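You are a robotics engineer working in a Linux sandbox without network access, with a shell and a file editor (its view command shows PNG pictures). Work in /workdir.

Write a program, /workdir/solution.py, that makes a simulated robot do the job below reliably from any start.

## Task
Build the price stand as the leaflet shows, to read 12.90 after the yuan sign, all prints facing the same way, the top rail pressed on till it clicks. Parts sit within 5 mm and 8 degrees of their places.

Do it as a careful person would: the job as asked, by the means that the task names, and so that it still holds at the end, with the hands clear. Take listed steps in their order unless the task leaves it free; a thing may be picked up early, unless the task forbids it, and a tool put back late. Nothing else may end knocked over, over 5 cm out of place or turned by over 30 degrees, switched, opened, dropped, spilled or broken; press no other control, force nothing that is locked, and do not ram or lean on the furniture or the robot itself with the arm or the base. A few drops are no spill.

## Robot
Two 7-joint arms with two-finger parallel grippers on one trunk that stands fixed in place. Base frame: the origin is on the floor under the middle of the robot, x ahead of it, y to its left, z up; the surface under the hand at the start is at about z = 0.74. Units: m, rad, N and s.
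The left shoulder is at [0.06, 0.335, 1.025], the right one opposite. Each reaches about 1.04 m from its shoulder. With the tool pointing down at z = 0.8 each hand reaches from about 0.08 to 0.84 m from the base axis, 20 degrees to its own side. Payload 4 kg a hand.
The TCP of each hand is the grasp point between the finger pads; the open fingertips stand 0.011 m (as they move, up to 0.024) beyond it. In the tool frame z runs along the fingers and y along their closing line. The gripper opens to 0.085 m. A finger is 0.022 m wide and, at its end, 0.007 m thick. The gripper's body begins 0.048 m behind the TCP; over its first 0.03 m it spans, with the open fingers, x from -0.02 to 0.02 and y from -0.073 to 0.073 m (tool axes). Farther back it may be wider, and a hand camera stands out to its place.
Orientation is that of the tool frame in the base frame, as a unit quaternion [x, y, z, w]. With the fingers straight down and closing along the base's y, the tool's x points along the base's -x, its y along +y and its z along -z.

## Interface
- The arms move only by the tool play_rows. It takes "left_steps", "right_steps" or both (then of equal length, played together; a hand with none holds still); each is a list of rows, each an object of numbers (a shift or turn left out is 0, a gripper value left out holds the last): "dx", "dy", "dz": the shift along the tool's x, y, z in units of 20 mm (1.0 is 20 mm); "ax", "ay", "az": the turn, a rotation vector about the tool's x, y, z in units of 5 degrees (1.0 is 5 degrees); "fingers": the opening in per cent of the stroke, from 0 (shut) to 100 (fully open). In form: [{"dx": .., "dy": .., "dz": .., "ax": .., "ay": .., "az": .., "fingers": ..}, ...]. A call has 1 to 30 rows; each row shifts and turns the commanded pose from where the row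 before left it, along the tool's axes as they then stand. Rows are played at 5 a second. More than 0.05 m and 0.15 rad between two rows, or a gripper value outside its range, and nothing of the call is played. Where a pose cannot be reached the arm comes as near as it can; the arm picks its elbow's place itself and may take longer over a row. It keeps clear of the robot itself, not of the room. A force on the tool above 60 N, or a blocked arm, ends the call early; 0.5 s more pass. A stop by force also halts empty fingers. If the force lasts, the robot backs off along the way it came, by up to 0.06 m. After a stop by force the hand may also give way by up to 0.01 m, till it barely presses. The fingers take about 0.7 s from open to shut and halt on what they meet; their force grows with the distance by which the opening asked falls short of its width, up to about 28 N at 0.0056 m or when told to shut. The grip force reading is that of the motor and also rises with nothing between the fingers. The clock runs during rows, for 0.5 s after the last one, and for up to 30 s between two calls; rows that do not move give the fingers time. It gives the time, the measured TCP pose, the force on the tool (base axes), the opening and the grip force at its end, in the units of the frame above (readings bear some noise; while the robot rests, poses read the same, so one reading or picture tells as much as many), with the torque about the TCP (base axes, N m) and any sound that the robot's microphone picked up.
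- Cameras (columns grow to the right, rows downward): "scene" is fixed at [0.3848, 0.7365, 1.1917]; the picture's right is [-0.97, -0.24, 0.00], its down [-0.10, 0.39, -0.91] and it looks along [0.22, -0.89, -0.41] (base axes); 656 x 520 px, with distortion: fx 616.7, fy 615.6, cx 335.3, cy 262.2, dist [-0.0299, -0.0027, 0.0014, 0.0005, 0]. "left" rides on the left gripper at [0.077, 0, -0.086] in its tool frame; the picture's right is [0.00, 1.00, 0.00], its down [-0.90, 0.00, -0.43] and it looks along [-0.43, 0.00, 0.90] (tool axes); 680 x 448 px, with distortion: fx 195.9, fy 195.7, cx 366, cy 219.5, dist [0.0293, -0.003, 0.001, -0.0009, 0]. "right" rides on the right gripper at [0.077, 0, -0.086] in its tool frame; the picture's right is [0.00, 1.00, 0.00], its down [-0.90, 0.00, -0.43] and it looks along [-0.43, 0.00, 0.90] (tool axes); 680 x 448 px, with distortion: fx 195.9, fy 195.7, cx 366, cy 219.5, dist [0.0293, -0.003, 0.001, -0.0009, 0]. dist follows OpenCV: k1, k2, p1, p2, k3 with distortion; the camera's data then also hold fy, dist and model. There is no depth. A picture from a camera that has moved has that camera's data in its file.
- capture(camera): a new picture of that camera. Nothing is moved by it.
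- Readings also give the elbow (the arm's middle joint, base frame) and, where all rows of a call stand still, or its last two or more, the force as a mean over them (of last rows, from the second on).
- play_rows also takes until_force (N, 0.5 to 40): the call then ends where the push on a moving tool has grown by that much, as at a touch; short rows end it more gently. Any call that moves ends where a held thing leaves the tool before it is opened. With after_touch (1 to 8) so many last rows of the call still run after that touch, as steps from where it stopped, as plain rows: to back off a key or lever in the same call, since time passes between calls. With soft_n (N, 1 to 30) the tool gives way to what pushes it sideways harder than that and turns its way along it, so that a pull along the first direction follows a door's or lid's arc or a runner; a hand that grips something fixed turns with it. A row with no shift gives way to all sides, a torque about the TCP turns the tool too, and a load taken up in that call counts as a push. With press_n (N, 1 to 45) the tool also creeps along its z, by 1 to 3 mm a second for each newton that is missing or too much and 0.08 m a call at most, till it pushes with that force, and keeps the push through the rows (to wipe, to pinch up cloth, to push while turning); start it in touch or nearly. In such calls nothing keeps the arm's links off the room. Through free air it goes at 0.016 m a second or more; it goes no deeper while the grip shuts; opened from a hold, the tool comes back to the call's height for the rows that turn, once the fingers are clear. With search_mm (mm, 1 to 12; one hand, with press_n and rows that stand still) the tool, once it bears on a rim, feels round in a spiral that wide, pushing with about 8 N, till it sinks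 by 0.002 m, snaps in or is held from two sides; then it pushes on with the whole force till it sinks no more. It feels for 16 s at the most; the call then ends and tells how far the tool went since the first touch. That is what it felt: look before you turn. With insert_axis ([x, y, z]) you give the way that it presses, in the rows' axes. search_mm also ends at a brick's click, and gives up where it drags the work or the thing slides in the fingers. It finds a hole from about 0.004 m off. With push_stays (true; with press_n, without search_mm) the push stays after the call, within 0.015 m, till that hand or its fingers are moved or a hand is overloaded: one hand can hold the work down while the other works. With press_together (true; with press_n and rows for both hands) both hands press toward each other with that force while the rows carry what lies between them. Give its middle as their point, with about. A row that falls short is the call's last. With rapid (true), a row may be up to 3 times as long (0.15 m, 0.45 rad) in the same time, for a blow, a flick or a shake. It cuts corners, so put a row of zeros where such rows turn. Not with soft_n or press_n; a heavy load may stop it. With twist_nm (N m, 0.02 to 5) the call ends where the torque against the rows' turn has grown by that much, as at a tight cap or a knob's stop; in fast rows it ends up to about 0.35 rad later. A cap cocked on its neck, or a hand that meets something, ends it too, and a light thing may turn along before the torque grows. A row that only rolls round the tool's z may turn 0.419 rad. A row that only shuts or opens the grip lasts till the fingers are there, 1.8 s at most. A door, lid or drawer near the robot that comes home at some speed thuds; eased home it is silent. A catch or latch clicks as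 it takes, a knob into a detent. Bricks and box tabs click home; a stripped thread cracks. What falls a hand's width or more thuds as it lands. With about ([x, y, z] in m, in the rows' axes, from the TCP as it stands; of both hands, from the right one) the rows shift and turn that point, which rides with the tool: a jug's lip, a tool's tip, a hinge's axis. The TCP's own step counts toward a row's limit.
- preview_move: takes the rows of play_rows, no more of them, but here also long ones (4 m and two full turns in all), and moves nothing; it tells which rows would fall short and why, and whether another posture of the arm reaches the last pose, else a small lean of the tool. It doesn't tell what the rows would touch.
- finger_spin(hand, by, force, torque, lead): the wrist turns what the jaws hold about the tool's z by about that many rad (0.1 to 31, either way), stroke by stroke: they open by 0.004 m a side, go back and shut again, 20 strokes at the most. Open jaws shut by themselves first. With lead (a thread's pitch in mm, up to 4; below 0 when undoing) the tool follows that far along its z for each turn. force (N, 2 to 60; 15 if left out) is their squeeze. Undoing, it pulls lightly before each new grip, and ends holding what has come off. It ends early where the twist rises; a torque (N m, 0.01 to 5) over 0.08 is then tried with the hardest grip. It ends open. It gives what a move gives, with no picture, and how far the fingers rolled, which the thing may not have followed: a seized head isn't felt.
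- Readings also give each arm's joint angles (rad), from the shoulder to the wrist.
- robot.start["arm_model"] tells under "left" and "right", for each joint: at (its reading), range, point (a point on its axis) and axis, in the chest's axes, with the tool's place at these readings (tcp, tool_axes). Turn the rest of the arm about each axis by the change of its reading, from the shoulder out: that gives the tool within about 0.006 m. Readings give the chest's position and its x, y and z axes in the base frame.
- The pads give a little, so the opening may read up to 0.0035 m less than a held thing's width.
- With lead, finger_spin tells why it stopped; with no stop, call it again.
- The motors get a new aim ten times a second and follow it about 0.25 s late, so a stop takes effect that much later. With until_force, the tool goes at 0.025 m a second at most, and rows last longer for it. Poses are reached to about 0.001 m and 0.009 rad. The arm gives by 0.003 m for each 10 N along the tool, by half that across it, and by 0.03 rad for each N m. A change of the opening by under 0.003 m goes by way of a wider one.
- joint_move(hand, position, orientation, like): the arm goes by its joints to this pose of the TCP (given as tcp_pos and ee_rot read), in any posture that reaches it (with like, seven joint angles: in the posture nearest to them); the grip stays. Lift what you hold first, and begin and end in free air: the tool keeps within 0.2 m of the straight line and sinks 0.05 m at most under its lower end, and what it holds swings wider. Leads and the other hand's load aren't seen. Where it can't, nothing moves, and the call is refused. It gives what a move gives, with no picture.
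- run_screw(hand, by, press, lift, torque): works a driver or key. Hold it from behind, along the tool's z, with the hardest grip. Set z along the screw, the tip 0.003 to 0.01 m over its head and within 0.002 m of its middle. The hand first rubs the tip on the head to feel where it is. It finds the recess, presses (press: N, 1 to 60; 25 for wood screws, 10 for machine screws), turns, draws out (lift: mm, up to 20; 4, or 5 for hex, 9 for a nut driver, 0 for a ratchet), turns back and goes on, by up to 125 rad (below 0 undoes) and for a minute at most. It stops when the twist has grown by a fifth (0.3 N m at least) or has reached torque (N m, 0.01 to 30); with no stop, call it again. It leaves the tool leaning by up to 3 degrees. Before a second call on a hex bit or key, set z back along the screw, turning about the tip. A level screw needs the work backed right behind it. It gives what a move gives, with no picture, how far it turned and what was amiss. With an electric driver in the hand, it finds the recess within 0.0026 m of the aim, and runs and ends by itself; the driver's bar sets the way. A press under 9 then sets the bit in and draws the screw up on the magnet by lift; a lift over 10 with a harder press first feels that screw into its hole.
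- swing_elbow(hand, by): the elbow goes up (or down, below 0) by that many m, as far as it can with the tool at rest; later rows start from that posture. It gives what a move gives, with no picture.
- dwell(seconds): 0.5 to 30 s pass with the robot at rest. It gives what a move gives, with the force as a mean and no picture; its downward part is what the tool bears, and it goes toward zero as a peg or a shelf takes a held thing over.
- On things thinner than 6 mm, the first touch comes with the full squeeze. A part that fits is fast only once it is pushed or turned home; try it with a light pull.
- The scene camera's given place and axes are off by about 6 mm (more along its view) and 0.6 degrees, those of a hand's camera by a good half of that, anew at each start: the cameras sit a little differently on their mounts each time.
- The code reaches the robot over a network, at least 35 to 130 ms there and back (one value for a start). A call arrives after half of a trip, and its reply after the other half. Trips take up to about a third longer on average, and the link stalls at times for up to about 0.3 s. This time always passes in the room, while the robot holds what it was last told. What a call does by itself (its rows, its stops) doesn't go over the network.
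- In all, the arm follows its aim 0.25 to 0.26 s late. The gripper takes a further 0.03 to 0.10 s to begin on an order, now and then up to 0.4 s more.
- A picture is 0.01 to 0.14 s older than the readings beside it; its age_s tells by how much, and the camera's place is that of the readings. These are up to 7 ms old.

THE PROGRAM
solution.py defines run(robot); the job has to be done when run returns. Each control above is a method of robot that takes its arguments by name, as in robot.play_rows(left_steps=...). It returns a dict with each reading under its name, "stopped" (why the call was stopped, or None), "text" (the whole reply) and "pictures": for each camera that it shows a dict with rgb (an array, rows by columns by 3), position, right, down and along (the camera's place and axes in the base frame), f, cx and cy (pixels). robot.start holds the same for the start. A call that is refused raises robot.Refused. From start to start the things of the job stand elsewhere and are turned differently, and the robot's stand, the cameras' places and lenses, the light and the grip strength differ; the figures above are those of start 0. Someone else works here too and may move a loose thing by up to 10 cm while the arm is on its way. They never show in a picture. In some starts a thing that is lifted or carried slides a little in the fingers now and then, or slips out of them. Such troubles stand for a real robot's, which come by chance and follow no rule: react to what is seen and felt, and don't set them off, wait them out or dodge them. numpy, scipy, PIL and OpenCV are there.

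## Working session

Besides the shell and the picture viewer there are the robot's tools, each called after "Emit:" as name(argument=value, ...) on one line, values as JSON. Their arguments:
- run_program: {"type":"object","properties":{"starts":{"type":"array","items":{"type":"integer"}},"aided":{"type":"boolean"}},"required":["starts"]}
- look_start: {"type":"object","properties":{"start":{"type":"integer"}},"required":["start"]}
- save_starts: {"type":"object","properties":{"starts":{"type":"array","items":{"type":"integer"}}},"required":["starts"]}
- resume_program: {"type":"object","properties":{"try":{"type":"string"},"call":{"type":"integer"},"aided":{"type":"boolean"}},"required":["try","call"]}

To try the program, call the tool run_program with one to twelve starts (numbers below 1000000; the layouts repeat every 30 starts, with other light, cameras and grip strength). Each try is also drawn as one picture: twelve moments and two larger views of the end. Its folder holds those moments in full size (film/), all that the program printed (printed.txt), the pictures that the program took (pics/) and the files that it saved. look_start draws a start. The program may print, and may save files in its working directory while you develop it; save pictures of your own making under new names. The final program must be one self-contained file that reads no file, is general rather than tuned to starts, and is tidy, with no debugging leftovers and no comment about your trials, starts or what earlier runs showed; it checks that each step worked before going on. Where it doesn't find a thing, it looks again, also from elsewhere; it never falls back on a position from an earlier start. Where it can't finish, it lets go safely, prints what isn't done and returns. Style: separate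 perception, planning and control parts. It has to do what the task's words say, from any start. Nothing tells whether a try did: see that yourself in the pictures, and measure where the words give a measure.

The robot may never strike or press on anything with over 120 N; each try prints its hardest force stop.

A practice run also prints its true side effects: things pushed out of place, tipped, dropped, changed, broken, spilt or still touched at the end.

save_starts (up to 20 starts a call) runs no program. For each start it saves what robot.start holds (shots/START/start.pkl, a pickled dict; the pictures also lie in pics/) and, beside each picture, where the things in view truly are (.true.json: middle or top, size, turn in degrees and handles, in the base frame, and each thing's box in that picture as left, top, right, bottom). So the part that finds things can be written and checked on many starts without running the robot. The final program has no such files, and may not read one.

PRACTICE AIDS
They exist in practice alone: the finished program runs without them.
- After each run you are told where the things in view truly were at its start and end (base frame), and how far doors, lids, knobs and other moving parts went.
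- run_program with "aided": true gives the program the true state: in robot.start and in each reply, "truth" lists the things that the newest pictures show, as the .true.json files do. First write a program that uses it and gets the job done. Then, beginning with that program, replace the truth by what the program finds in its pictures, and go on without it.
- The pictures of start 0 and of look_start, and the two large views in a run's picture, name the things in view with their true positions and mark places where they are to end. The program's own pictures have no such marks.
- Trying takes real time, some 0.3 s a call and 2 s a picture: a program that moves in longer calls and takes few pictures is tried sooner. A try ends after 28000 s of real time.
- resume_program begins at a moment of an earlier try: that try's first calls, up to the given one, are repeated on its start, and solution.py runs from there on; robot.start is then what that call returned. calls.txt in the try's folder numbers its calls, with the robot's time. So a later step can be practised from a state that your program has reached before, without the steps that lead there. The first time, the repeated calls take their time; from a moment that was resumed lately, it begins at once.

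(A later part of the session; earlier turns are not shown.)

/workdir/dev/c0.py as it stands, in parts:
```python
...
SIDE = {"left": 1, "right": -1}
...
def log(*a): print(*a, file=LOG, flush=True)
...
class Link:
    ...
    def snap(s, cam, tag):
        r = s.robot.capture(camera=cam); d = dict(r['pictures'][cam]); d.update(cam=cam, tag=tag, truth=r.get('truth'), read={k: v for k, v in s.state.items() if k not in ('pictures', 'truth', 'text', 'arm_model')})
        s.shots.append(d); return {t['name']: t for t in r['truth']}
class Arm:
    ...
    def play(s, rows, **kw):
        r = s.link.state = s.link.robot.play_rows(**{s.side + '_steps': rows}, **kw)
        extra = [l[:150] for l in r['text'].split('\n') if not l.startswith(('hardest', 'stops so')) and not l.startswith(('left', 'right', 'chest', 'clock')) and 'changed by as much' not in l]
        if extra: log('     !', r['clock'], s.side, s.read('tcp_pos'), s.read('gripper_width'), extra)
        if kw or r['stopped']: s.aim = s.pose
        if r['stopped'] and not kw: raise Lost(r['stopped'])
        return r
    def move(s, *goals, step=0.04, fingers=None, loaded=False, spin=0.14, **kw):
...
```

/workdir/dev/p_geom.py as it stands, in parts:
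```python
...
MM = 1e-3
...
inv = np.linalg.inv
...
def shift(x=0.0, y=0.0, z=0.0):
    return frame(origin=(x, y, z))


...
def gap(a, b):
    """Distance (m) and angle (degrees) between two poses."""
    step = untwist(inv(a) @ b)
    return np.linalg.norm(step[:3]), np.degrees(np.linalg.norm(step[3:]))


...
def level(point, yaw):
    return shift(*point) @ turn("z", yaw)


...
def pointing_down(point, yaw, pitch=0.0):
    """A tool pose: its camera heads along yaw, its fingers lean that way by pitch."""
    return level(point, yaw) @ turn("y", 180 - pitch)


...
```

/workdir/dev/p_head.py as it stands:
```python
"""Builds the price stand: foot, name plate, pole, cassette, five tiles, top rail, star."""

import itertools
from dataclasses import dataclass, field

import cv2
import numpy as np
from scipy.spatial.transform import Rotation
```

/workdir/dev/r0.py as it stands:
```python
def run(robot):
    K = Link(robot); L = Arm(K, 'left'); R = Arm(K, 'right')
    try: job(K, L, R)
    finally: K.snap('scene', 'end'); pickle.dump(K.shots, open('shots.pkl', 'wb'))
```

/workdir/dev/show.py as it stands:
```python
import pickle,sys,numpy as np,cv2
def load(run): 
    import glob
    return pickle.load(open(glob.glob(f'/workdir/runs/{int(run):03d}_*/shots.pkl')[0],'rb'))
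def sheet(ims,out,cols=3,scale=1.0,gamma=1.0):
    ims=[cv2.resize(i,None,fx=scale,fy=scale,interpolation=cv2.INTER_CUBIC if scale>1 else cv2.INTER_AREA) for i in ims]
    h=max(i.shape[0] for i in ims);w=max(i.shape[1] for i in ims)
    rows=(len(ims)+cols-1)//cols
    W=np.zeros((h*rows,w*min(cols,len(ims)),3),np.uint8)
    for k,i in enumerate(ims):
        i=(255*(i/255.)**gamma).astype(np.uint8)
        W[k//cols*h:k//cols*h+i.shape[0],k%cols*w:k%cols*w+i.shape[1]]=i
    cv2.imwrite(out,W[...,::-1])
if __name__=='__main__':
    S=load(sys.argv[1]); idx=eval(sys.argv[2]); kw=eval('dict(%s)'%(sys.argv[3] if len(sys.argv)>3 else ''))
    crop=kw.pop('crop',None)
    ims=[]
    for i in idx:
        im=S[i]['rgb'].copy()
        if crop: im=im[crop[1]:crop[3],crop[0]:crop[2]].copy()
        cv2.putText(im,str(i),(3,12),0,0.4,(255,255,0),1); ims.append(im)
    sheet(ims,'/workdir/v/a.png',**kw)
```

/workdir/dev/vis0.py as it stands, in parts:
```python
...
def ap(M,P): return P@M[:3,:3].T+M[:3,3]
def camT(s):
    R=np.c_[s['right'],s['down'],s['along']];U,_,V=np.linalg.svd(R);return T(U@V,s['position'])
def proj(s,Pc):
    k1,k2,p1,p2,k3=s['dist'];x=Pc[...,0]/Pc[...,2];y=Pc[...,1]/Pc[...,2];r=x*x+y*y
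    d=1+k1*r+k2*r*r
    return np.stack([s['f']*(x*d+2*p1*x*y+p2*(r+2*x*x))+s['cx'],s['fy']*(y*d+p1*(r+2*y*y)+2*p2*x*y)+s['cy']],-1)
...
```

View /workdir/v/a.png

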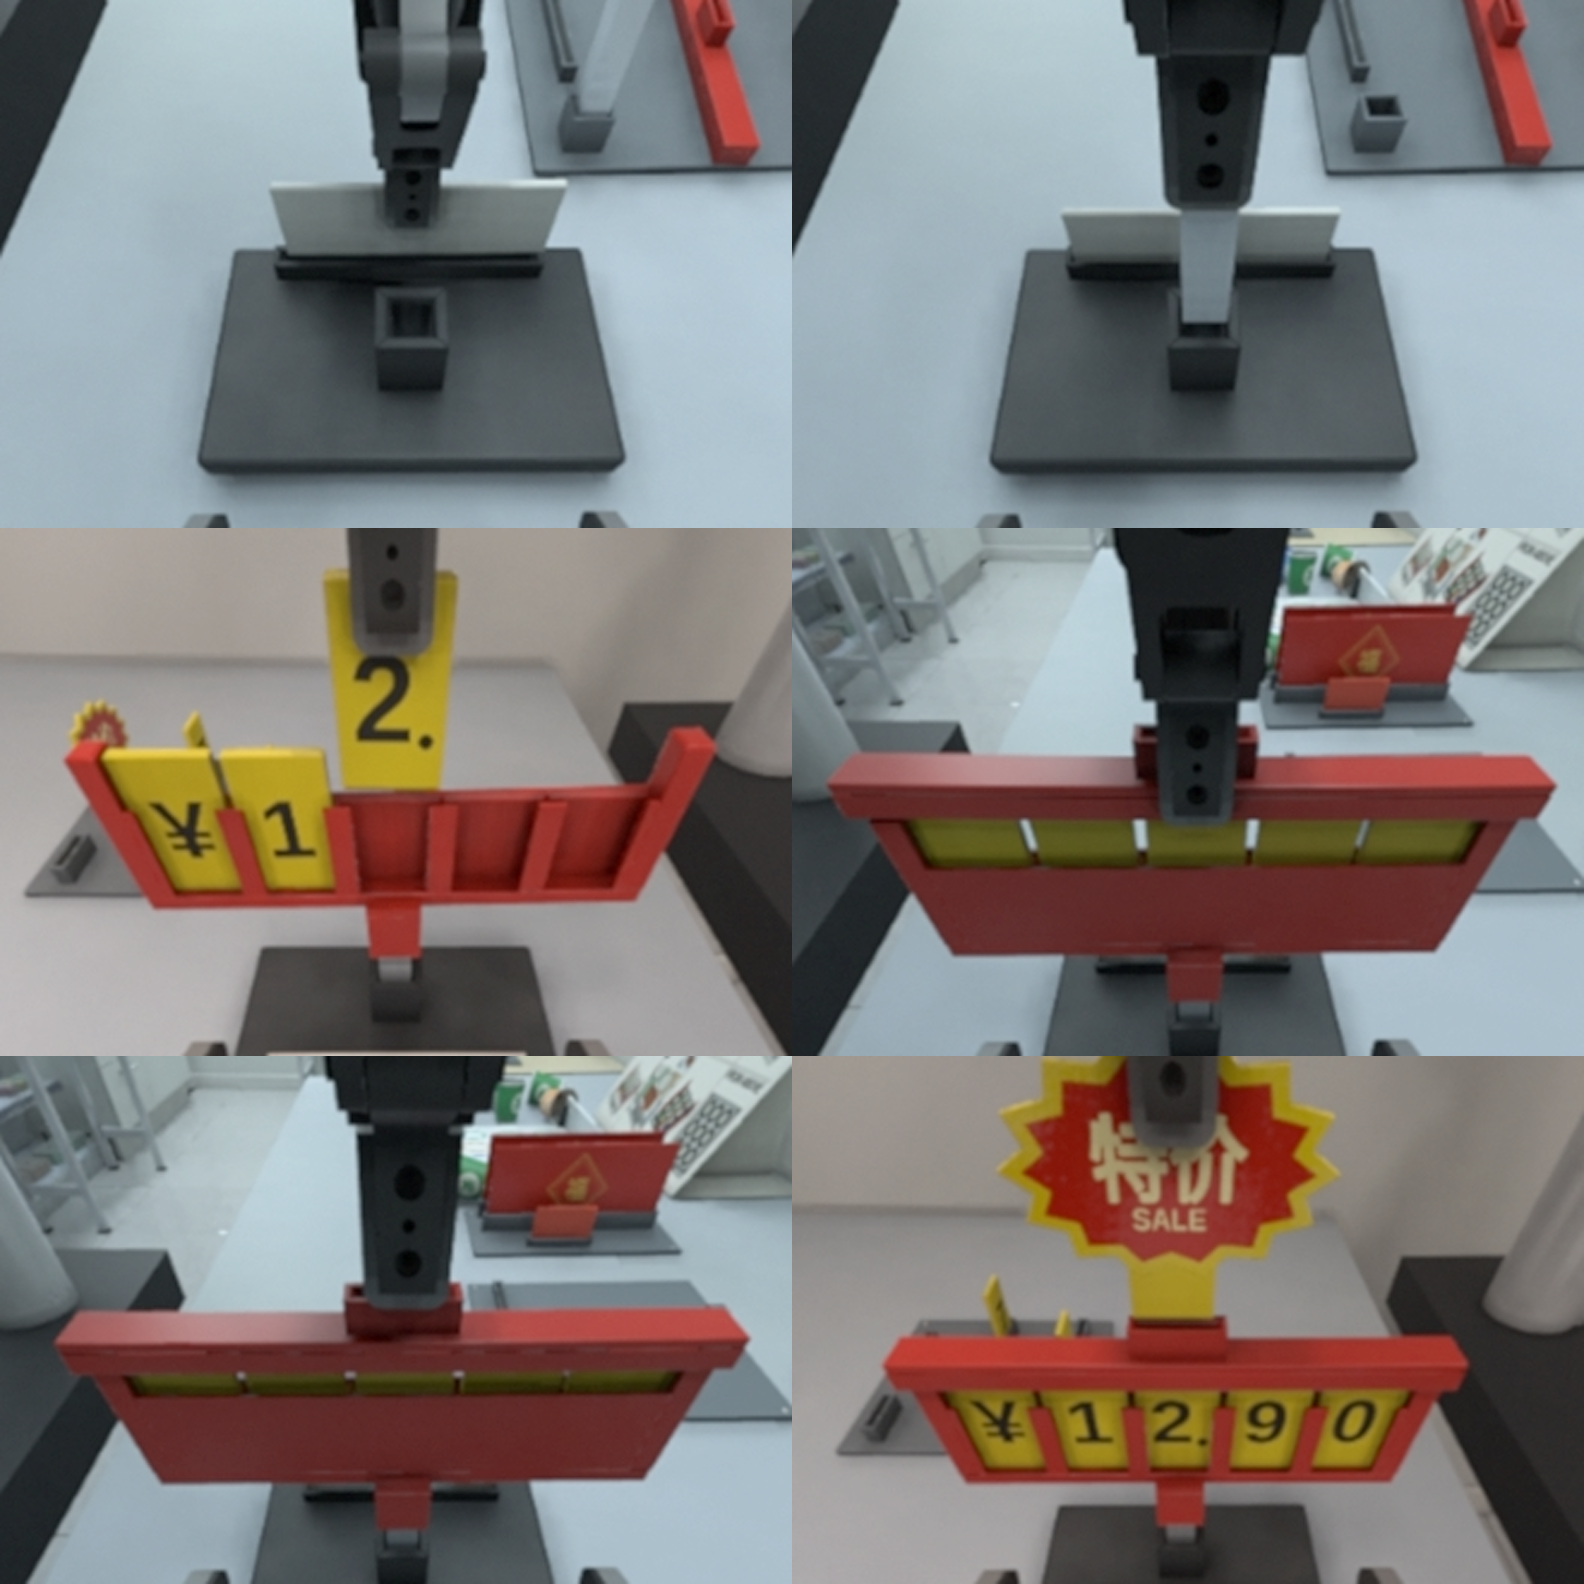

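```bash
cd /workdir && cat > dev/e8.py <<'EOF'
def job(K, L, R):
    T = {t['name']: t for t in K.state['truth']}
    rng = np.random.default_rng(int(K.state['left_tcp_pos'][0] * 1e4))
    def P(t): return level([t['centre'][0], t['centre'][1], t['centre'][2] - t['size'][2] / 2], t['yaw'])
    def up(a, z): p = a.aim.copy(); p[2, 3] = z; return p
    def at(p, z): p = p.copy(); p[2, 3] = z; return p
    def hold(z, y=0, yaw=180): return pointing_down((0, y * MM, z * MM), yaw)
    def park(a): a.move(up(a, max(.98, a.aim[2, 3])), pointing_down((.38, .33 * SIDE[a.side], 1.0), 45 * SIDE[a.side]))
    def survey(a, tag):
        s = SIDE[a.side]
        for (x, y, z, yaw, pitch) in [(.45, .15, .97, 0, 0), (.56, .2, .94, 0, 25), (.7, .17, .95, 0, 15), (.62, .1, .95, 90, 0), (.55, .22, .95, 180, 0), (.6, .16, .94, 90, -35), (.5, .02, .96, 90, 0)]:
            a.move(pointing_down((x, y * s, z), yaw * s, pitch), fingers=100); T.update(K.snap(a.side, tag))
        park(a)
    park(R); survey(L, 'survey'); survey(R, 'survey')
    def drop(a, name, g, op, spot):
        try:
            for _ in range(3):
                G = P(T[name]) @ g
                if np.linalg.norm(G[:3, 3] + [0, 0, .35] - [.06, .335 * SIDE[a.side], 1.025]) > .733: return
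                a.move(up(a, .93), shift(-.03, 0, .09) @ G, shift(z=.03) @ G, fingers=op); t = K.snap(a.side, 'pre ' + name).get(name, T[name])
                m = gap(P(t), P(T[name]))[0]; T[name] = t
                if m < .003: break
            a.move(G, step=.01); a.play([dict(fingers=0)]); a.move(shift(z=.035) @ G, shift(-.03, 0, .1) @ G)
            a.move(pointing_down((*spot, G[2, 3] + rng.uniform(.1, .18)), SIDE[a.side] * rng.uniform(10, 170)))
            a.play([dict(fingers=40)])
        except Lost: pass
        a.aim = a.pose; c = np.array(spot)
        for yaw in (20, 140):
            y = yaw * SIDE[a.side]; a.move(pointing_down((*(c + .06 * np.array([np.cos(np.radians(y)), np.sin(np.radians(y))])), .91), y), fingers=100); TT = K.snap(a.side, 'fallen ' + name)
        log(name, TT.get(name))
    y0 = T['square pole']['centre'][1] - .17
    drop(L, 'name plate', hold(44), 30, (.42, y0 + .3)); drop(L, 'square pole', hold(83), 45, (.45, y0 + .16))
    drop(L, 'top rail', hold(26, 0, 0 if T['top rail']['yaw'] > 0 else 180), 50, (.33, y0 + .2)); drop(L, 'figure cassette', hold(77, 5), 30, (.62, y0 + .26)); park(L)
    for n, sp in [('yuan sign tile', (.45, -.3)), ('figure nine tile', (.45, -.14)), ('figure nought tile', (.59, -.17)), ('figure two tile', (.4, -.22)), ('figure one tile', (.58, 0))]: drop(R, n, hold(71, 0, 0), 30, (sp[0], sp[1] + y0))
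    drop(R, 'sale star', hold(78, 0, 0), 30, (.36, y0 - .1))
EOF
cat dev/p_head.py dev/p_geom.py dev/c0.py dev/r0.py dev/e8.py > solution.py
```

```text
(no output)
```

Emit:
run_program(starts=[120,132,147,131,141], aided=true)

```text
start 120: the program ran to its end; ended at 207 s after 184 calls; force stops 0; side effects: none; picture: runs/015_start120/film.png
truly, at the start (base frame, m): price stand foot middle [0.728, -0.066, 0.766], turned -85.0 degrees; square pole middle [0.555, 0.07, 0.788], turned -90.0 degrees; figure cassette middle [0.74, 0.16, 0.796], turned -90.0 degrees; yuan sign tile middle [0.55, -0.36, 0.777], turned -90.0 degrees; figure one tile middle [0.7, -0.24, 0.777], turned -90.0 degrees; figure two tile middle [0.625, -0.3, 0.777], turned -90.0 degrees; figure nine tile middle [0.55, -0.24, 0.777], turned -90.0 degrees; figure nought tile middle [0.625, -0.24, 0.777], turned -90.0 degrees; sale star middle [0.701, -0.345, 0.784], turned -90.0 degrees; name plate middle [0.555, 0.19, 0.764], turned -90.0 degrees; top rail middle [0.66, 0.201, 0.758], turned 69.0 degrees; figure seven tile middle [0.625, -0.36, 0.777], turned -90.0 degrees; figure five tile middle [0.55, -0.3, 0.777], turned -90.0 degrees; cup price ticket middle [0.645, 0.36, 0.767], turned -180.0 degrees; shelf divider middle [0.665, 0.405, 0.791], turned 0.0 degrees
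truly, at the end (base frame, m): price stand foot middle [0.728, -0.066, 0.766], turned -85.0 degrees; square pole middle [0.45, 0.059, 0.782], turned -27.0 degrees; figure cassette middle [0.679, 0.193, 0.756], turned -80.0 degrees; yuan sign tile middle [0.55, -0.36, 0.777], turned -90.0 degrees; figure one tile middle [0.7, -0.24, 0.777], turned -90.0 degrees; figure two tile middle [0.625, -0.3, 0.777], turned -90.0 degrees; figure nine tile middle [0.55, -0.24, 0.777], turned -90.0 degrees; figure nought tile middle [0.625, -0.24, 0.777], turned -90.0 degrees; sale star middle [0.701, -0.345, 0.784], turned -90.0 degrees; name plate middle [0.415, 0.191, 0.742], turned -33.0 degrees; top rail middle [0.328, 0.097, 0.752], turned 155.0 degrees; figure five tile middle [0.55, -0.3, 0.777], turned -90.0 degrees; figure seven tile middle [0.625, -0.36, 0.777], turned -90.0 degrees; cup price ticket middle [0.645, 0.36, 0.767], turned -180.0 degrees; shelf divider middle [0.665, 0.405, 0.791], turned 0.0 degrees; shelf divider middle [0.665, 0.45, 0.791], turned 0.0 degrees

start 132: the program ran to its end; ended at 204 s after 155 calls; force stops 0; side effects: none; picture: runs/015_start132/film.png
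truly, at the start (base frame, m): price stand foot middle [0.43, -0.141, 0.766], turned 123.0 degrees; square pole middle [0.555, 0.07, 0.788], turned -90.0 degrees; figure cassette middle [0.74, 0.16, 0.796], turned -90.0 degrees; yuan sign tile middle [0.55, -0.36, 0.777], turned -90.0 degrees; figure one tile middle [0.7, -0.24, 0.777], turned -90.0 degrees; figure two tile middle [0.625, -0.3, 0.777], turned -90.0 degrees; figure nine tile middle [0.55, -0.24, 0.777], turned -90.0 degrees; figure nought tile middle [0.625, -0.24, 0.777], turned -90.0 degrees; sale star middle [0.701, -0.345, 0.784], turned -90.0 degrees; name plate middle [0.555, 0.19, 0.764], turned -90.0 degrees; top rail middle [0.868, 0.252, 0.752], turned -79.0 degrees; figure five tile middle [0.55, -0.3, 0.777], turned -90.0 degrees; figure seven tile middle [0.625, -0.36, 0.777], turned -90.0 degrees; cup price ticket middle [0.645, 0.36, 0.767], turned -180.0 degrees; shelf divider middle [0.665, 0.405, 0.791], turned 0.0 degrees; shelf divider middle [0.665, 0.45, 0.791], turned 0.0 degrees
truly, at the end (base frame, m): price stand foot middle [0.43, -0.141, 0.766], turned 123.0 degrees; square pole middle [0.412, 0.092, 0.748], turned -125.0 degrees; figure cassette middle [0.663, 0.191, 0.756], turned -78.0 degrees; yuan sign tile middle [0.432, -0.373, 0.742], turned -154.0 degrees; figure one tile middle [0.601, -0.127, 0.742], turned -145.0 degrees; figure two tile middle [0.386, -0.297, 0.742], turned -148.0 degrees; figure nine tile middle [0.477, -0.309, 0.742], turned -170.0 degrees; figure nought tile middle [0.587, -0.27, 0.748], turned -89.0 degrees; sale star middle [0.367, -0.212, 0.752], turned -57.0 degrees; name plate middle [0.429, 0.187, 0.742], turned -137.0 degrees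; top rail middle [0.868, 0.252, 0.752], turned -79.0 degrees; figure five tile middle [0.549, -0.3, 0.777], turned -90.0 degrees; cup price ticket middle [0.645, 0.36, 0.767], turned -180.0 degrees; green paper cup middle [0.555, 0.527, 0.765], turned -105.0 degrees; figure seven tile middle [0.625, -0.36, 0.777], turned -90.0 degrees; shelf divider middle [0.665, 0.405, 0.791], turned 0.0 degrees

start 147: the program ran to its end; ended at 209 s after 152 calls; force stops 0; side effects: sign yuan on the floor; picture: runs/015_start147/film.png
truly, at the start (base frame, m): price stand foot middle [0.669, -0.012, 0.766], turned 0.0 degrees; square pole middle [0.605, 0.12, 0.788], turned -90.0 degrees; figure cassette middle [0.79, 0.21, 0.796], turned -90.0 degrees; yuan sign tile middle [0.6, -0.31, 0.777], turned -90.0 degrees; figure one tile middle [0.75, -0.19, 0.777], turned -90.0 degrees; figure two tile middle [0.675, -0.25, 0.777], turned -90.0 degrees; figure nine tile middle [0.6, -0.19, 0.777], turned -90.0 degrees; figure nought tile middle [0.675, -0.19, 0.777], turned -90.0 degrees; sale star middle [0.751, -0.295, 0.784], turned -90.0 degrees; name plate middle [0.605, 0.24, 0.764], turned -90.0 degrees; top rail middle [0.735, 0.243, 0.758], turned 95.0 degrees; figure five tile middle [0.6, -0.25, 0.777], turned -90.0 degrees; figure seven tile middle [0.675, -0.31, 0.777], turned -90.0 degrees; cup price ticket middle [0.695, 0.41, 0.767], turned -180.0 degrees; shelf divider middle [0.715, 0.455, 0.791], turned 0.0 degrees; shelf divider middle [0.715, 0.5, 0.791], turned 0.0 degrees
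truly, at the end (base frame, m): price stand foot middle [0.669, -0.012, 0.766], turned 0.0 degrees; square pole middle [0.447, 0.107, 0.782], turned -93.0 degrees; figure cassette middle [0.79, 0.211, 0.796], turned -91.0 degrees; yuan sign tile middle [-0.11, -0.463, 0.002], turned -25.0 degrees; figure one tile middle [0.534, -0.076, 0.742], turned -51.0 degrees; figure two tile middle [0.361, -0.27, 0.742], turned -90.0 degrees; figure nine tile middle [0.475, -0.166, 0.742], turned -48.0 degrees; figure nought tile middle [0.447, -0.23, 0.742], turned -136.0 degrees; sale star middle [0.321, -0.158, 0.742], turned -75.0 degrees; name plate middle [0.411, 0.25, 0.742], turned -91.0 degrees; top rail middle [0.331, 0.15, 0.752], turned 89.0 degrees; figure five tile middle [0.6, -0.25, 0.777], turned -90.0 degrees; cup price ticket middle [0.695, 0.41, 0.767], turned -180.0 degrees; figure seven tile middle [0.675, -0.31, 0.777], turned -90.0 degrees; shelf divider middle [0.715, 0.455, 0.791], turned 0.0 degrees

start 131: the program ran to its end; ended at 228 s after 155 calls; force stops 0; side effects: sign two on the floor; picture: runs/015_start131/film.png
truly, at the start (base frame, m): price stand foot middle [0.625, -0.051, 0.766], turned 75.0 degrees; square pole middle [0.605, 0.12, 0.788], turned -90.0 degrees; figure cassette middle [0.79, 0.21, 0.796], turned -90.0 degrees; yuan sign tile middle [0.6, -0.31, 0.777], turned -90.0 degrees; figure one tile middle [0.75, -0.19, 0.777], turned -90.0 degrees; figure two tile middle [0.675, -0.25, 0.777], turned -90.0 degrees; figure nine tile middle [0.6, -0.19, 0.777], turned -90.0 degrees; figure nought tile middle [0.675, -0.19, 0.777], turned -90.0 degrees; sale star middle [0.751, -0.295, 0.784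], turned -90.0 degrees; name plate middle [0.605, 0.24, 0.764], turned -90.0 degrees; top rail middle [0.697, 0.263, 0.758], turned 70.0 degrees; figure five tile middle [0.6, -0.25, 0.777], turned -90.0 degrees; figure seven tile middle [0.675, -0.31, 0.777], turned -90.0 degrees; cup price ticket middle [0.695, 0.41, 0.767], turned -180.0 degrees; shelf divider middle [0.715, 0.455, 0.791], turned 0.0 degrees
truly, at the end (base frame, m): price stand foot middle [0.625, -0.051, 0.766], turned 75.0 degrees; square pole middle [0.453, 0.112, 0.782], turned -28.0 degrees; figure cassette middle [0.79, 0.21, 0.796], turned -90.0 degrees; yuan sign tile middle [0.421, -0.369, 0.742], turned -54.0 degrees; figure one tile middle [0.526, -0.054, 0.742], turned -98.0 degrees; figure nine tile middle [0.431, -0.168, 0.742], turned -137.0 degrees; figure nought tile middle [0.425, -0.401, 0.746], turned 119.0 degrees; sale star middle [0.382, -0.138, 0.745], turned -74.0 degrees; name plate middle [0.417, 0.261, 0.742], turned -169.0 degrees; top rail middle [0.315, 0.17, 0.75], turned -17.0 degrees; figure five tile middle [0.6, -0.25, 0.777], turned -90.0 degrees; cup price ticket middle [0.695, 0.41, 0.767], turned -180.0 degrees; figure seven tile middle [0.675, -0.31, 0.777], turned -90.0 degrees; shelf divider middle [0.715, 0.455, 0.791], turned 0.0 degrees; shelf divider middle [0.715, 0.5, 0.791], turned 0.0 degrees

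start 141: the program ran to its end; ended at 231 s after 167 calls; force stops 0; side effects: none; picture: runs/015_start141/film.png
truly, at the start (base frame, m): price stand foot middle [0.689, -0.03, 0.766], turned -105.0 degrees; square pole middle [0.555, 0.12, 0.788], turned -90.0 degrees; figure cassette middle [0.74, 0.21, 0.796], turned -90.0 degrees; yuan sign tile middle [0.55, -0.31, 0.777], turned -90.0 degrees; figure one tile middle [0.7, -0.19, 0.777], turned -90.0 degrees; figure two tile middle [0.625, -0.25, 0.777], turned -90.0 degrees; figure nine tile middle [0.55, -0.19, 0.777], turned -90.0 degrees; figure nought tile middle [0.625, -0.19, 0.777], turned -90.0 degrees; sale star middle [0.701, -0.295, 0.784], turned -90.0 degrees; name plate middle [0.555, 0.24, 0.764], turned -90.0 degrees; top rail middle [0.643, 0.256, 0.758], turned -91.0 degrees; figure five tile middle [0.55, -0.25, 0.777], turned -90.0 degrees; figure seven tile middle [0.625, -0.31, 0.777], turned -90.0 degrees; cup price ticket middle [0.645, 0.41, 0.767], turned -180.0 degrees; shelf divider middle [0.665, 0.455, 0.791], turned 0.0 degrees; shelf divider middle [0.665, 0.5, 0.791], turned 0.0 degrees
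truly, at the end (base frame, m): price stand foot middle [0.689, -0.03, 0.766], turned -105.0 degrees; square pole middle [0.451, 0.109, 0.782], turned -106.0 degrees; figure cassette middle [0.671, 0.214, 0.757], turned -85.0 degrees; yuan sign tile middle [0.485, -0.236, 0.742], turned -22.0 degrees; figure one tile middle [0.659, -0.008, 0.77], turned 61.0 degrees; figure two tile middle [0.625, -0.25, 0.777], turned -90.0 degrees; figure nine tile middle [0.477, -0.194, 0.746], turned -108.0 degrees; figure nought tile middle [0.588, -0.227, 0.748], turned -90.0 degrees; sale star middle [0.373, -0.116, 0.742], turned -27.0 degrees; name plate middle [0.416, 0.239, 0.742], turned -30.0 degrees; top rail middle [0.332, 0.154, 0.752], turned -17.0 degrees; figure five tile middle [0.55, -0.25, 0.777], turned -90.0 degrees; figure seven tile middle [0.625, -0.31, 0.777], turned -90.0 degrees; cup price ticket middle [0.645, 0.41, 0.767], turned -180.0 degrees; shelf divider middle [0.665, 0.455, 0.791], turned 0.0 degrees; shelf divider middle [0.665, 0.5, 0.791], turned 0.0 degrees
```

```bash
cd /workdir; grep -h "SHORT\|leant\|blocked" runs/015_*/log.txt | cut -c1-150 | head; python3 - <<'EOF'
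import sys; sys.path.insert(0,'dev')
import pickle,glob,numpy as np,cv2
from show import sheet
ims=[]
for d in sorted(glob.glob('runs/015_*')):
    S=pickle.load(open(d+'/shots.pkl','rb'))
    seen=set()
    for s in S[::-1]:
        if s['tag'].startswith('fallen') and s['tag'] not in seen:
            t=[t for t in s['truth'] if t['name']==s['tag'][7:]]
            if not t: continue
            seen.add(s['tag']); b=t[0]['box']; c=np.array([b[0]+b[2],b[1]+b[3]])/2
            h=max(45,(max(b[2]-b[0],b[3]-b[1])+20)//2)
            ims.append(cv2.resize(cv2.getRectSubPix(s['rgb'],(2*h,2*h),tuple(map(float,c))),(190,190),interpolation=cv2.INTER_CUBIC))
sheet(ims,'v/a.png',cols=8,gamma=.85)
EOF
```

```text
   SHORT right [ 0.62 -0.1   0.95] 0.0864 74.1 [0.808, 1.3, 1.915, 1.14, -1.538, 1.791, -3.056]
   SHORT right [ 0.55 -0.22  0.95] 0.1475 163.3 [0.808, 1.3, 1.915, 1.14, -1.538, 1.791, -3.056]
   SHORT right [ 0.6  -0.16  0.94] 0.0834 84.2 [0.808, 1.312, 1.941, 1.145, -1.56, 1.81, -3.054]
   SHORT right [ 0.5  -0.02  0.96] 0.2285 73.5 [0.808, 1.312, 1.937, 1.152, -1.562, 1.81, -3.06]
   SHORT right [ 0.38 -0.33  1.  ] 0.3497 30.7 [0.808, 1.316, 1.96, 1.147, -1.571, 1.826, -3.054]
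   SHORT right [ 0.55  -0.36   0.847] 0.2377 69.6 [0.833, 1.337, 1.906, 1.253, -1.541, 1.778, -3.056]
   SHORT right [ 0.55  -0.36   0.817] 0.2451 69.2 [0.827, 1.358, 1.936, 1.265, -1.567, 1.801, -3.053]
   SHORT right [ 0.52  -0.36   0.917] 0.2137 68.7 [0.843, 1.169, 1.855, 1.279, -1.353, 1.768, -3.004]
   SHORT right [ 0.45  -0.4    0.955] 0.2386 70.6 [0.763, 1.347, 2.159, 1.388, -1.559, 2.044, -3.056]
   SHORT right [ 0.404 -0.439  0.91 ] 0.0474 56.9 [0.482, 1.429, 2.129, 1.89, -1.23, 2.049, -3.061]Traceback (most recent call last):
  File "<stdin>", line 12, in <module>
KeyError: 'box'
```

View /workdir/v/a.png

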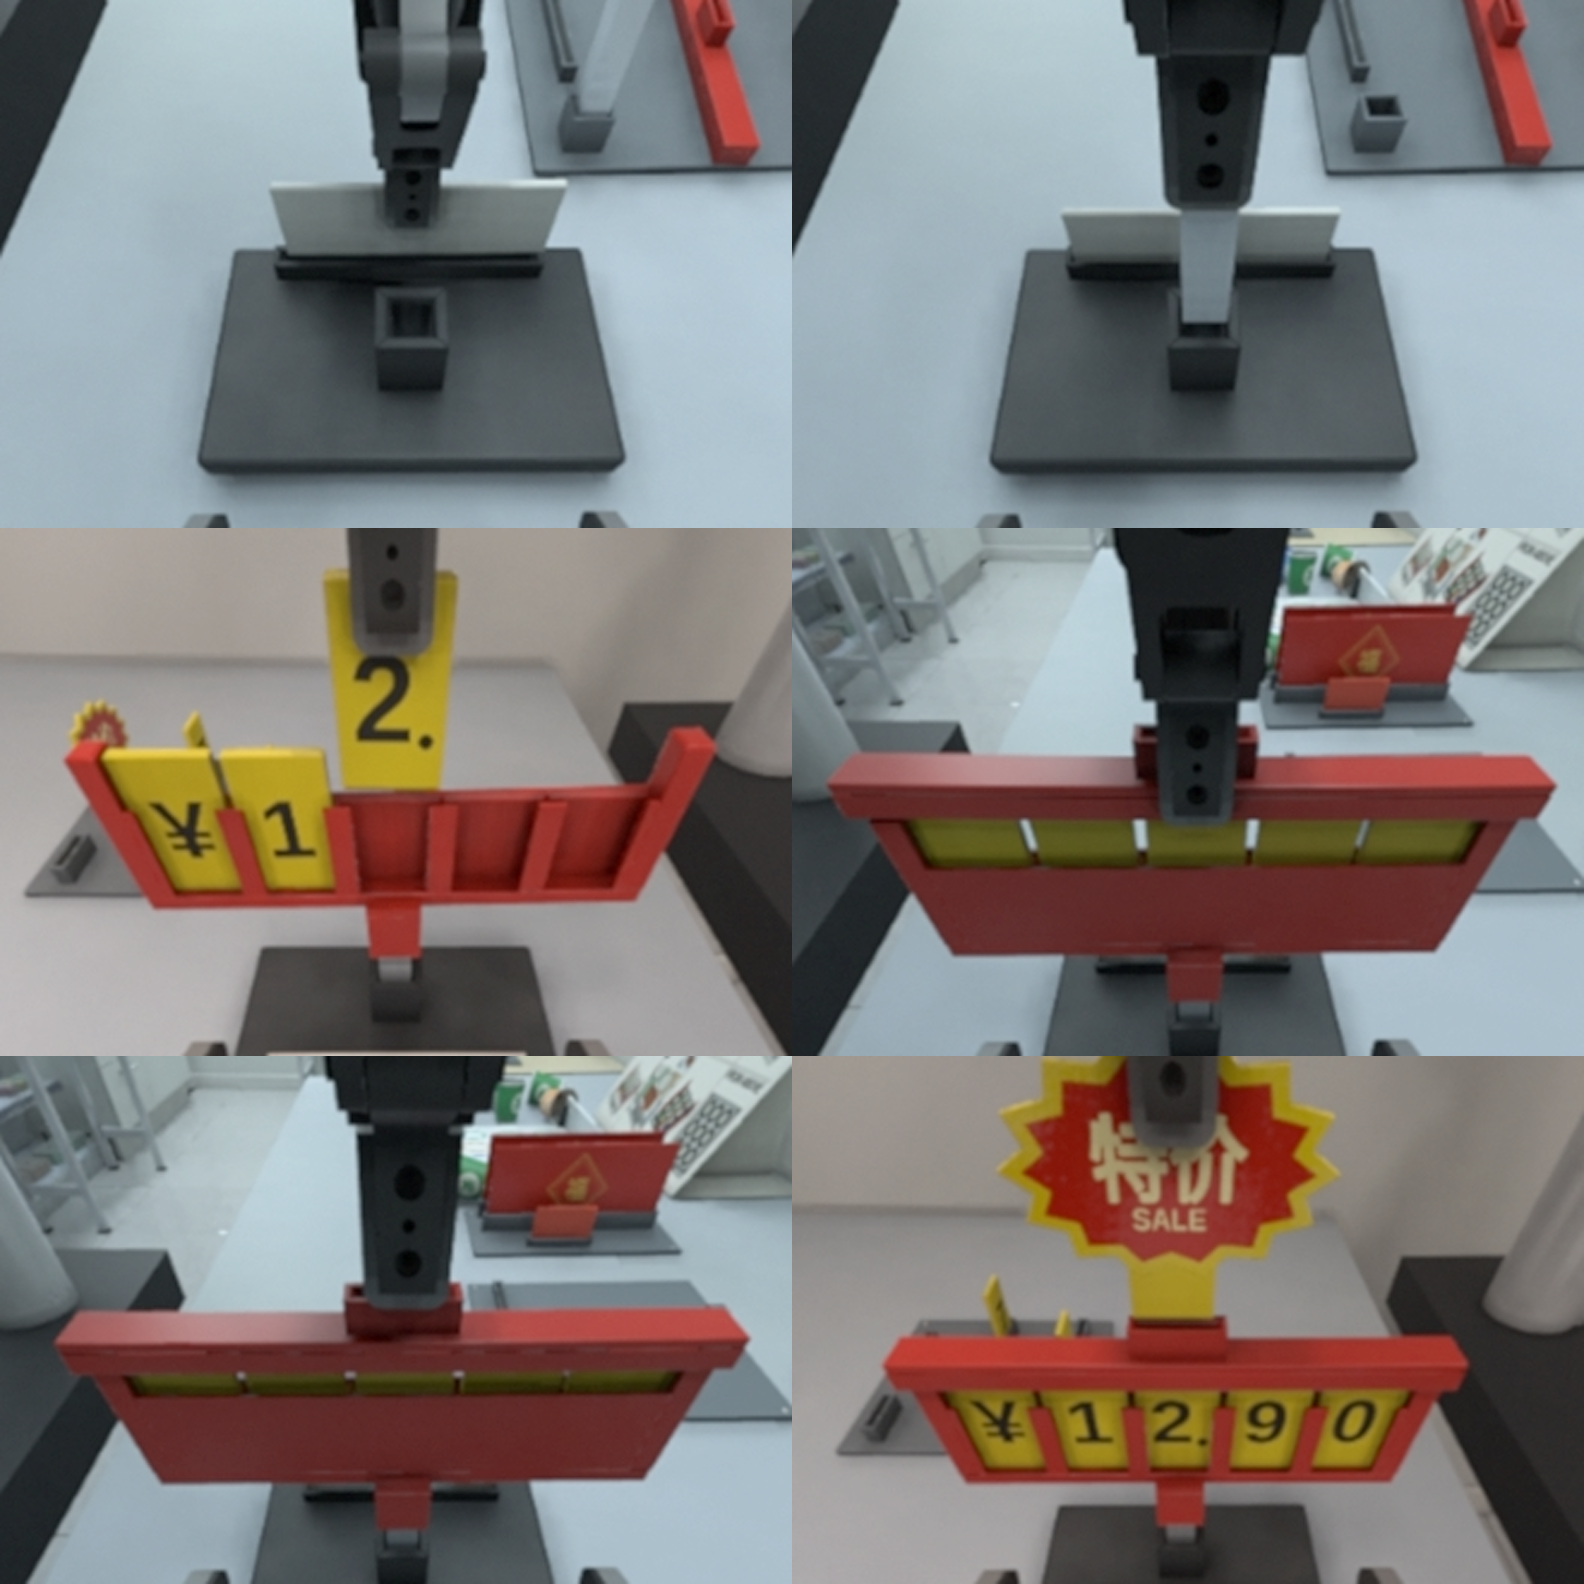

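```bash
cd /workdir && python3 - <<'EOF'
import sys; sys.path.insert(0,'dev')
import pickle,glob,numpy as np,cv2
from show import sheet
from vis0 import *
ims=[]
for d in sorted(glob.glob('runs/015_*')):
    S=pickle.load(open(d+'/shots.pkl','rb'))
    seen=set()
    for s in S[::-1]:
        if s['tag'].startswith('fallen') and s['tag'] not in seen:
            t=[t for t in s['truth'] if t['name']==s['tag'][7:]]
            if not t or (t[0]['tilt']<20 and 'pole' not in s['tag']): continue
            pc=ap(np.linalg.inv(camT(s)),np.array(t[0]['centre'])); c=proj(s,pc)
            if c[1]>270 or c[1]<20: continue
            seen.add(s['tag']); h=int(max(t[0]['size'])*196/pc[2]*.5+14)
            ims.append(cv2.resize(cv2.getRectSubPix(s['rgb'],(2*h,2*h),tuple(map(float,c))),(190,190),interpolation=cv2.INTER_CUBIC))
sheet(ims,'v/a.png',cols=7,gamma=.85); print(len(ims))
EOF
grep -n "elbow\|SHORT" runs/015_start120/log.txt | head -8
```

```text
36
1:   SHORT right [ 0.62 -0.1   0.95] 0.0864 74.1 [0.808, 1.3, 1.915, 1.14, -1.538, 1.791, -3.056]
2:   SHORT right [ 0.55 -0.22  0.95] 0.1475 163.3 [0.808, 1.3, 1.915, 1.14, -1.538, 1.791, -3.056]
3:   SHORT right [ 0.6  -0.16  0.94] 0.0834 84.2 [0.808, 1.312, 1.941, 1.145, -1.56, 1.81, -3.054]
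4:   SHORT right [ 0.5  -0.02  0.96] 0.2285 73.5 [0.808, 1.312, 1.937, 1.152, -1.562, 1.81, -3.06]
5:   SHORT right [ 0.38 -0.33  1.  ] 0.3497 30.7 [0.808, 1.316, 1.96, 1.147, -1.571, 1.826, -3.054]
14:   SHORT right [ 0.55  -0.36   0.847] 0.2377 69.6 [0.833, 1.337, 1.906, 1.253, -1.541, 1.778, -3.056]
15:   SHORT right [ 0.55  -0.36   0.817] 0.2451 69.2 [0.827, 1.358, 1.936, 1.265, -1.567, 1.801, -3.053]
16:   SHORT right [ 0.52  -0.36   0.917] 0.2137 68.7 [0.843, 1.169, 1.855, 1.279, -1.353, 1.768, -3.004]
```

View /workdir/v/a.png

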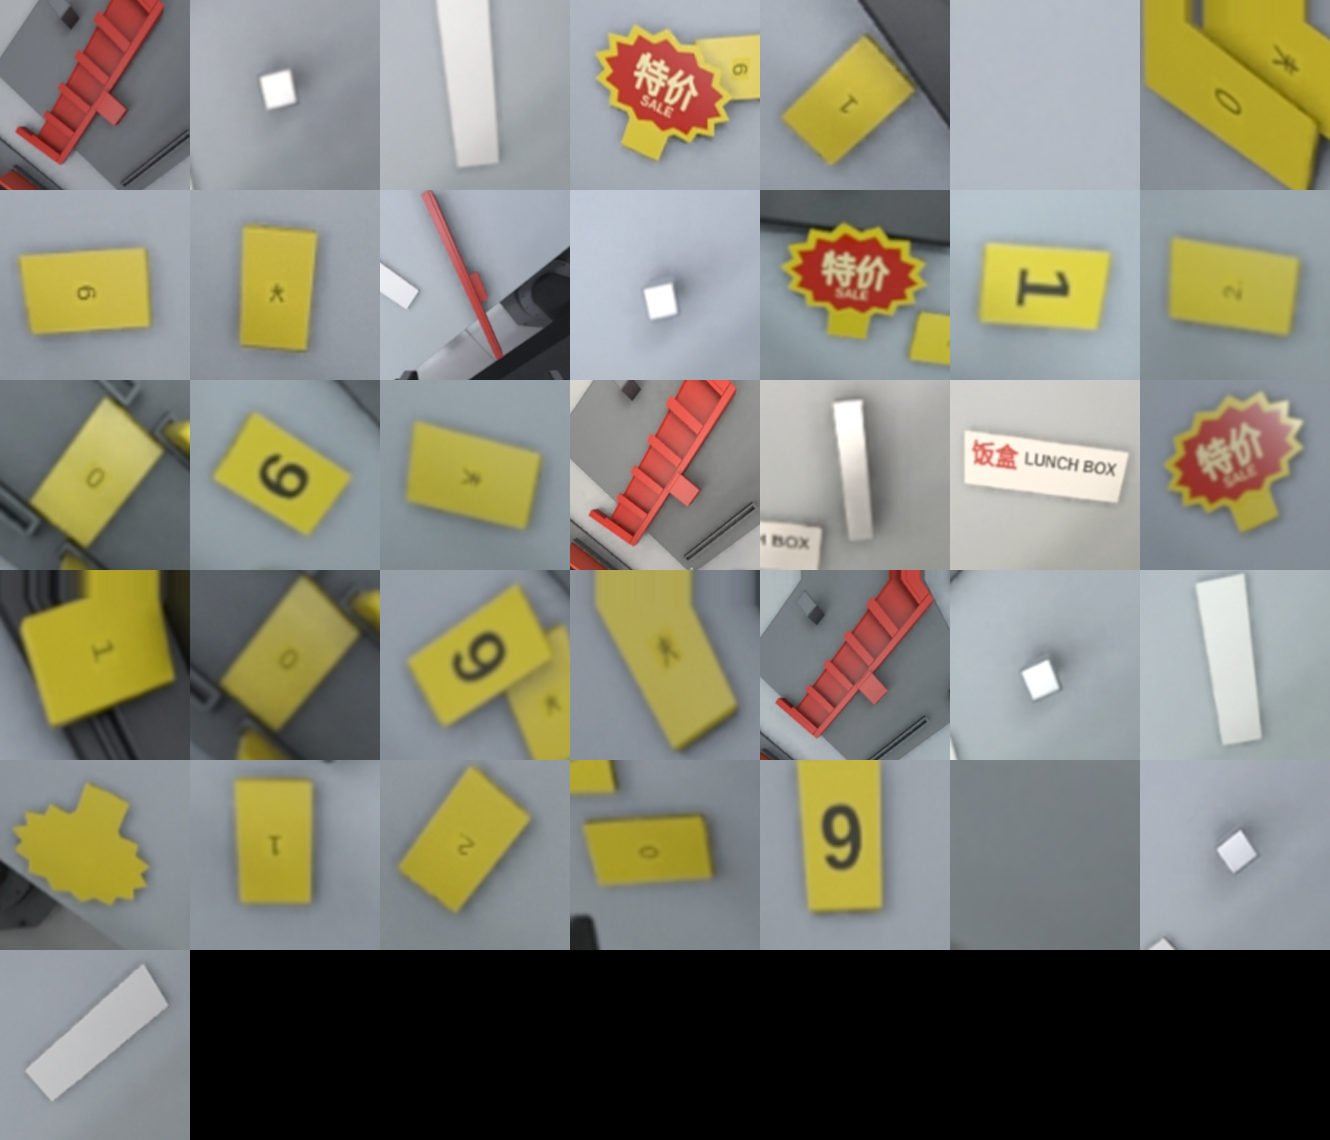

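```bash
cd /workdir && python3 - <<'EOF'
import pickle,glob,numpy as np
for d in ['runs/015_start120','runs/015_start132']:
    S=pickle.load(open(d+'/shots.pkl','rb'))
    for s in S[:14]:
        c=s['cam'];print(c[0],s['read'][c+'_joint angles'],s['read'][c+'_elbow'])
EOF
python3 - <<'EOF'
import pickle,numpy as np
for side in('left','right'):
    J=np.array([pickle.load(open(f'/workdir/shots/{k}/start.pkl','rb'))[side+'_joint angles'] for k in range(30)]);print(J.min(0),J.max(0))
EOF
```

```text
l [0.072, 0.412, -0.501, 1.66, 0.215, 1.126, 2.51] [0.2264, 0.3229, 1.4098]
l [0.073, 0.387, -0.346, 1.866, 0.538, 0.564, 2.363] [0.2197, 0.3253, 1.4144]
l [0.075, 0.777, -0.424, 1.103, 0.431, 1.087, 2.63] [0.3537, 0.3131, 1.3281]
l [0.351, 0.791, -0.093, 0.977, 0.073, 1.374, 1.143] [0.3422, 0.2329, 1.3196]
l [0.401, 0.532, 0.293, 1.47, -0.164, 1.157, -0.082] [0.2599, 0.2492, 1.3841]
l [-0.227, 0.726, -0.374, 1.393, -0.426, 1.061, 1.726] [0.3272, 0.3977, 1.343]
l [0.548, 0.613, -0.11, 1.285, 0.066, 1.244, 0.911] [0.2714, 0.2065, 1.3673]
r [1.288, 0.883, 1.676, 1.709, -0.881, 1.564, -2.69] [0.164, -0.0188, 1.2866]
r [1.239, 0.932, 1.665, 1.923, -1.237, 1.107, -2.377] [0.183, -0.0093, 1.2705]
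r [0.819, 1.059, 1.459, 1.175, -1.152, 1.424, -2.784] [0.3225, -0.0667, 1.2209]
r [0.808, 1.3, 1.915, 1.14, -1.538, 1.791, -3.056] [0.3469, -0.0445, 1.1294]
r [0.808, 1.3, 1.915, 1.14, -1.538, 1.791, -3.056] [0.3469, -0.0445, 1.1294]
r [0.808, 1.312, 1.941, 1.145, -1.56, 1.81, -3.054] [0.3535, -0.0465, 1.1238]
r [0.808, 1.312, 1.937, 1.152, -1.562, 1.81, -3.06] [0.3535, -0.0465, 1.1238]
l [0.044, 0.415, -0.545, 1.665, 0.234, 1.126, 2.489] [0.2265, 0.3308, 1.41]
l [0.052, 0.396, -0.377, 1.874, 0.578, 0.559, 2.33] [0.2212, 0.3269, 1.4124]
l [0.063, 0.782, -0.459, 1.103, 0.461, 1.096, 2.615] [0.3543, 0.3177, 1.326]
l [0.332, 0.791, -0.131, 0.986, 0.094, 1.37, 1.127] [0.3456, 0.2352, 1.3221]
l [0.354, 0.539, 0.223, 1.456, -0.127, 1.161, -0.112] [0.2647, 0.2606, 1.3861]
l [-0.246, 0.728, -0.417, 1.4, -0.391, 1.045, 1.7] [0.3266, 0.4042, 1.3411]
l [0.531, 0.607, -0.147, 1.295, 0.089, 1.244, 0.888] [0.2684, 0.2127, 1.3732]
r [-0.265, 0.609, -1.127, 1.644, 0.576, 1.267, 2.169] [0.2815, -0.3971, 1.3741]
r [-0.34, 0.55, -0.969, 1.869, 1.005, 0.771, 1.983] [0.2619, -0.4101, 1.3899]
r [-0.117, 0.906, -0.937, 1.107, 0.864, 1.236, 2.402] [0.3836, -0.3759, 1.2885]
r [0.127, 0.867, -0.658, 0.972, 0.494, 1.435, 0.911] [0.3773, -0.2924, 1.3004]
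r [0.012, 0.562, -0.34, 1.443, 0.194, 1.168, -0.384] [0.2838, -0.3329, 1.3828]
r [-0.255, 0.737, -0.428, 1.391, -0.382, 1.049, 1.695] [0.3282, -0.4074, 1.3386]
r [0.524, 0.613, -0.157, 1.286, 0.094, 1.246, 0.887] [0.272, -0.2133, 1.3731]
[-0.599  0.209 -1.447  1.318  0.103  1.211  2.299] [ 0.136  0.614 -0.377  1.599  0.468  1.55   2.836]
[-0.576  0.276 -1.258  1.304 -0.504  1.281 -2.749] [0.548 0.63  0.93  1.564 0.529 1.566 2.595]
```

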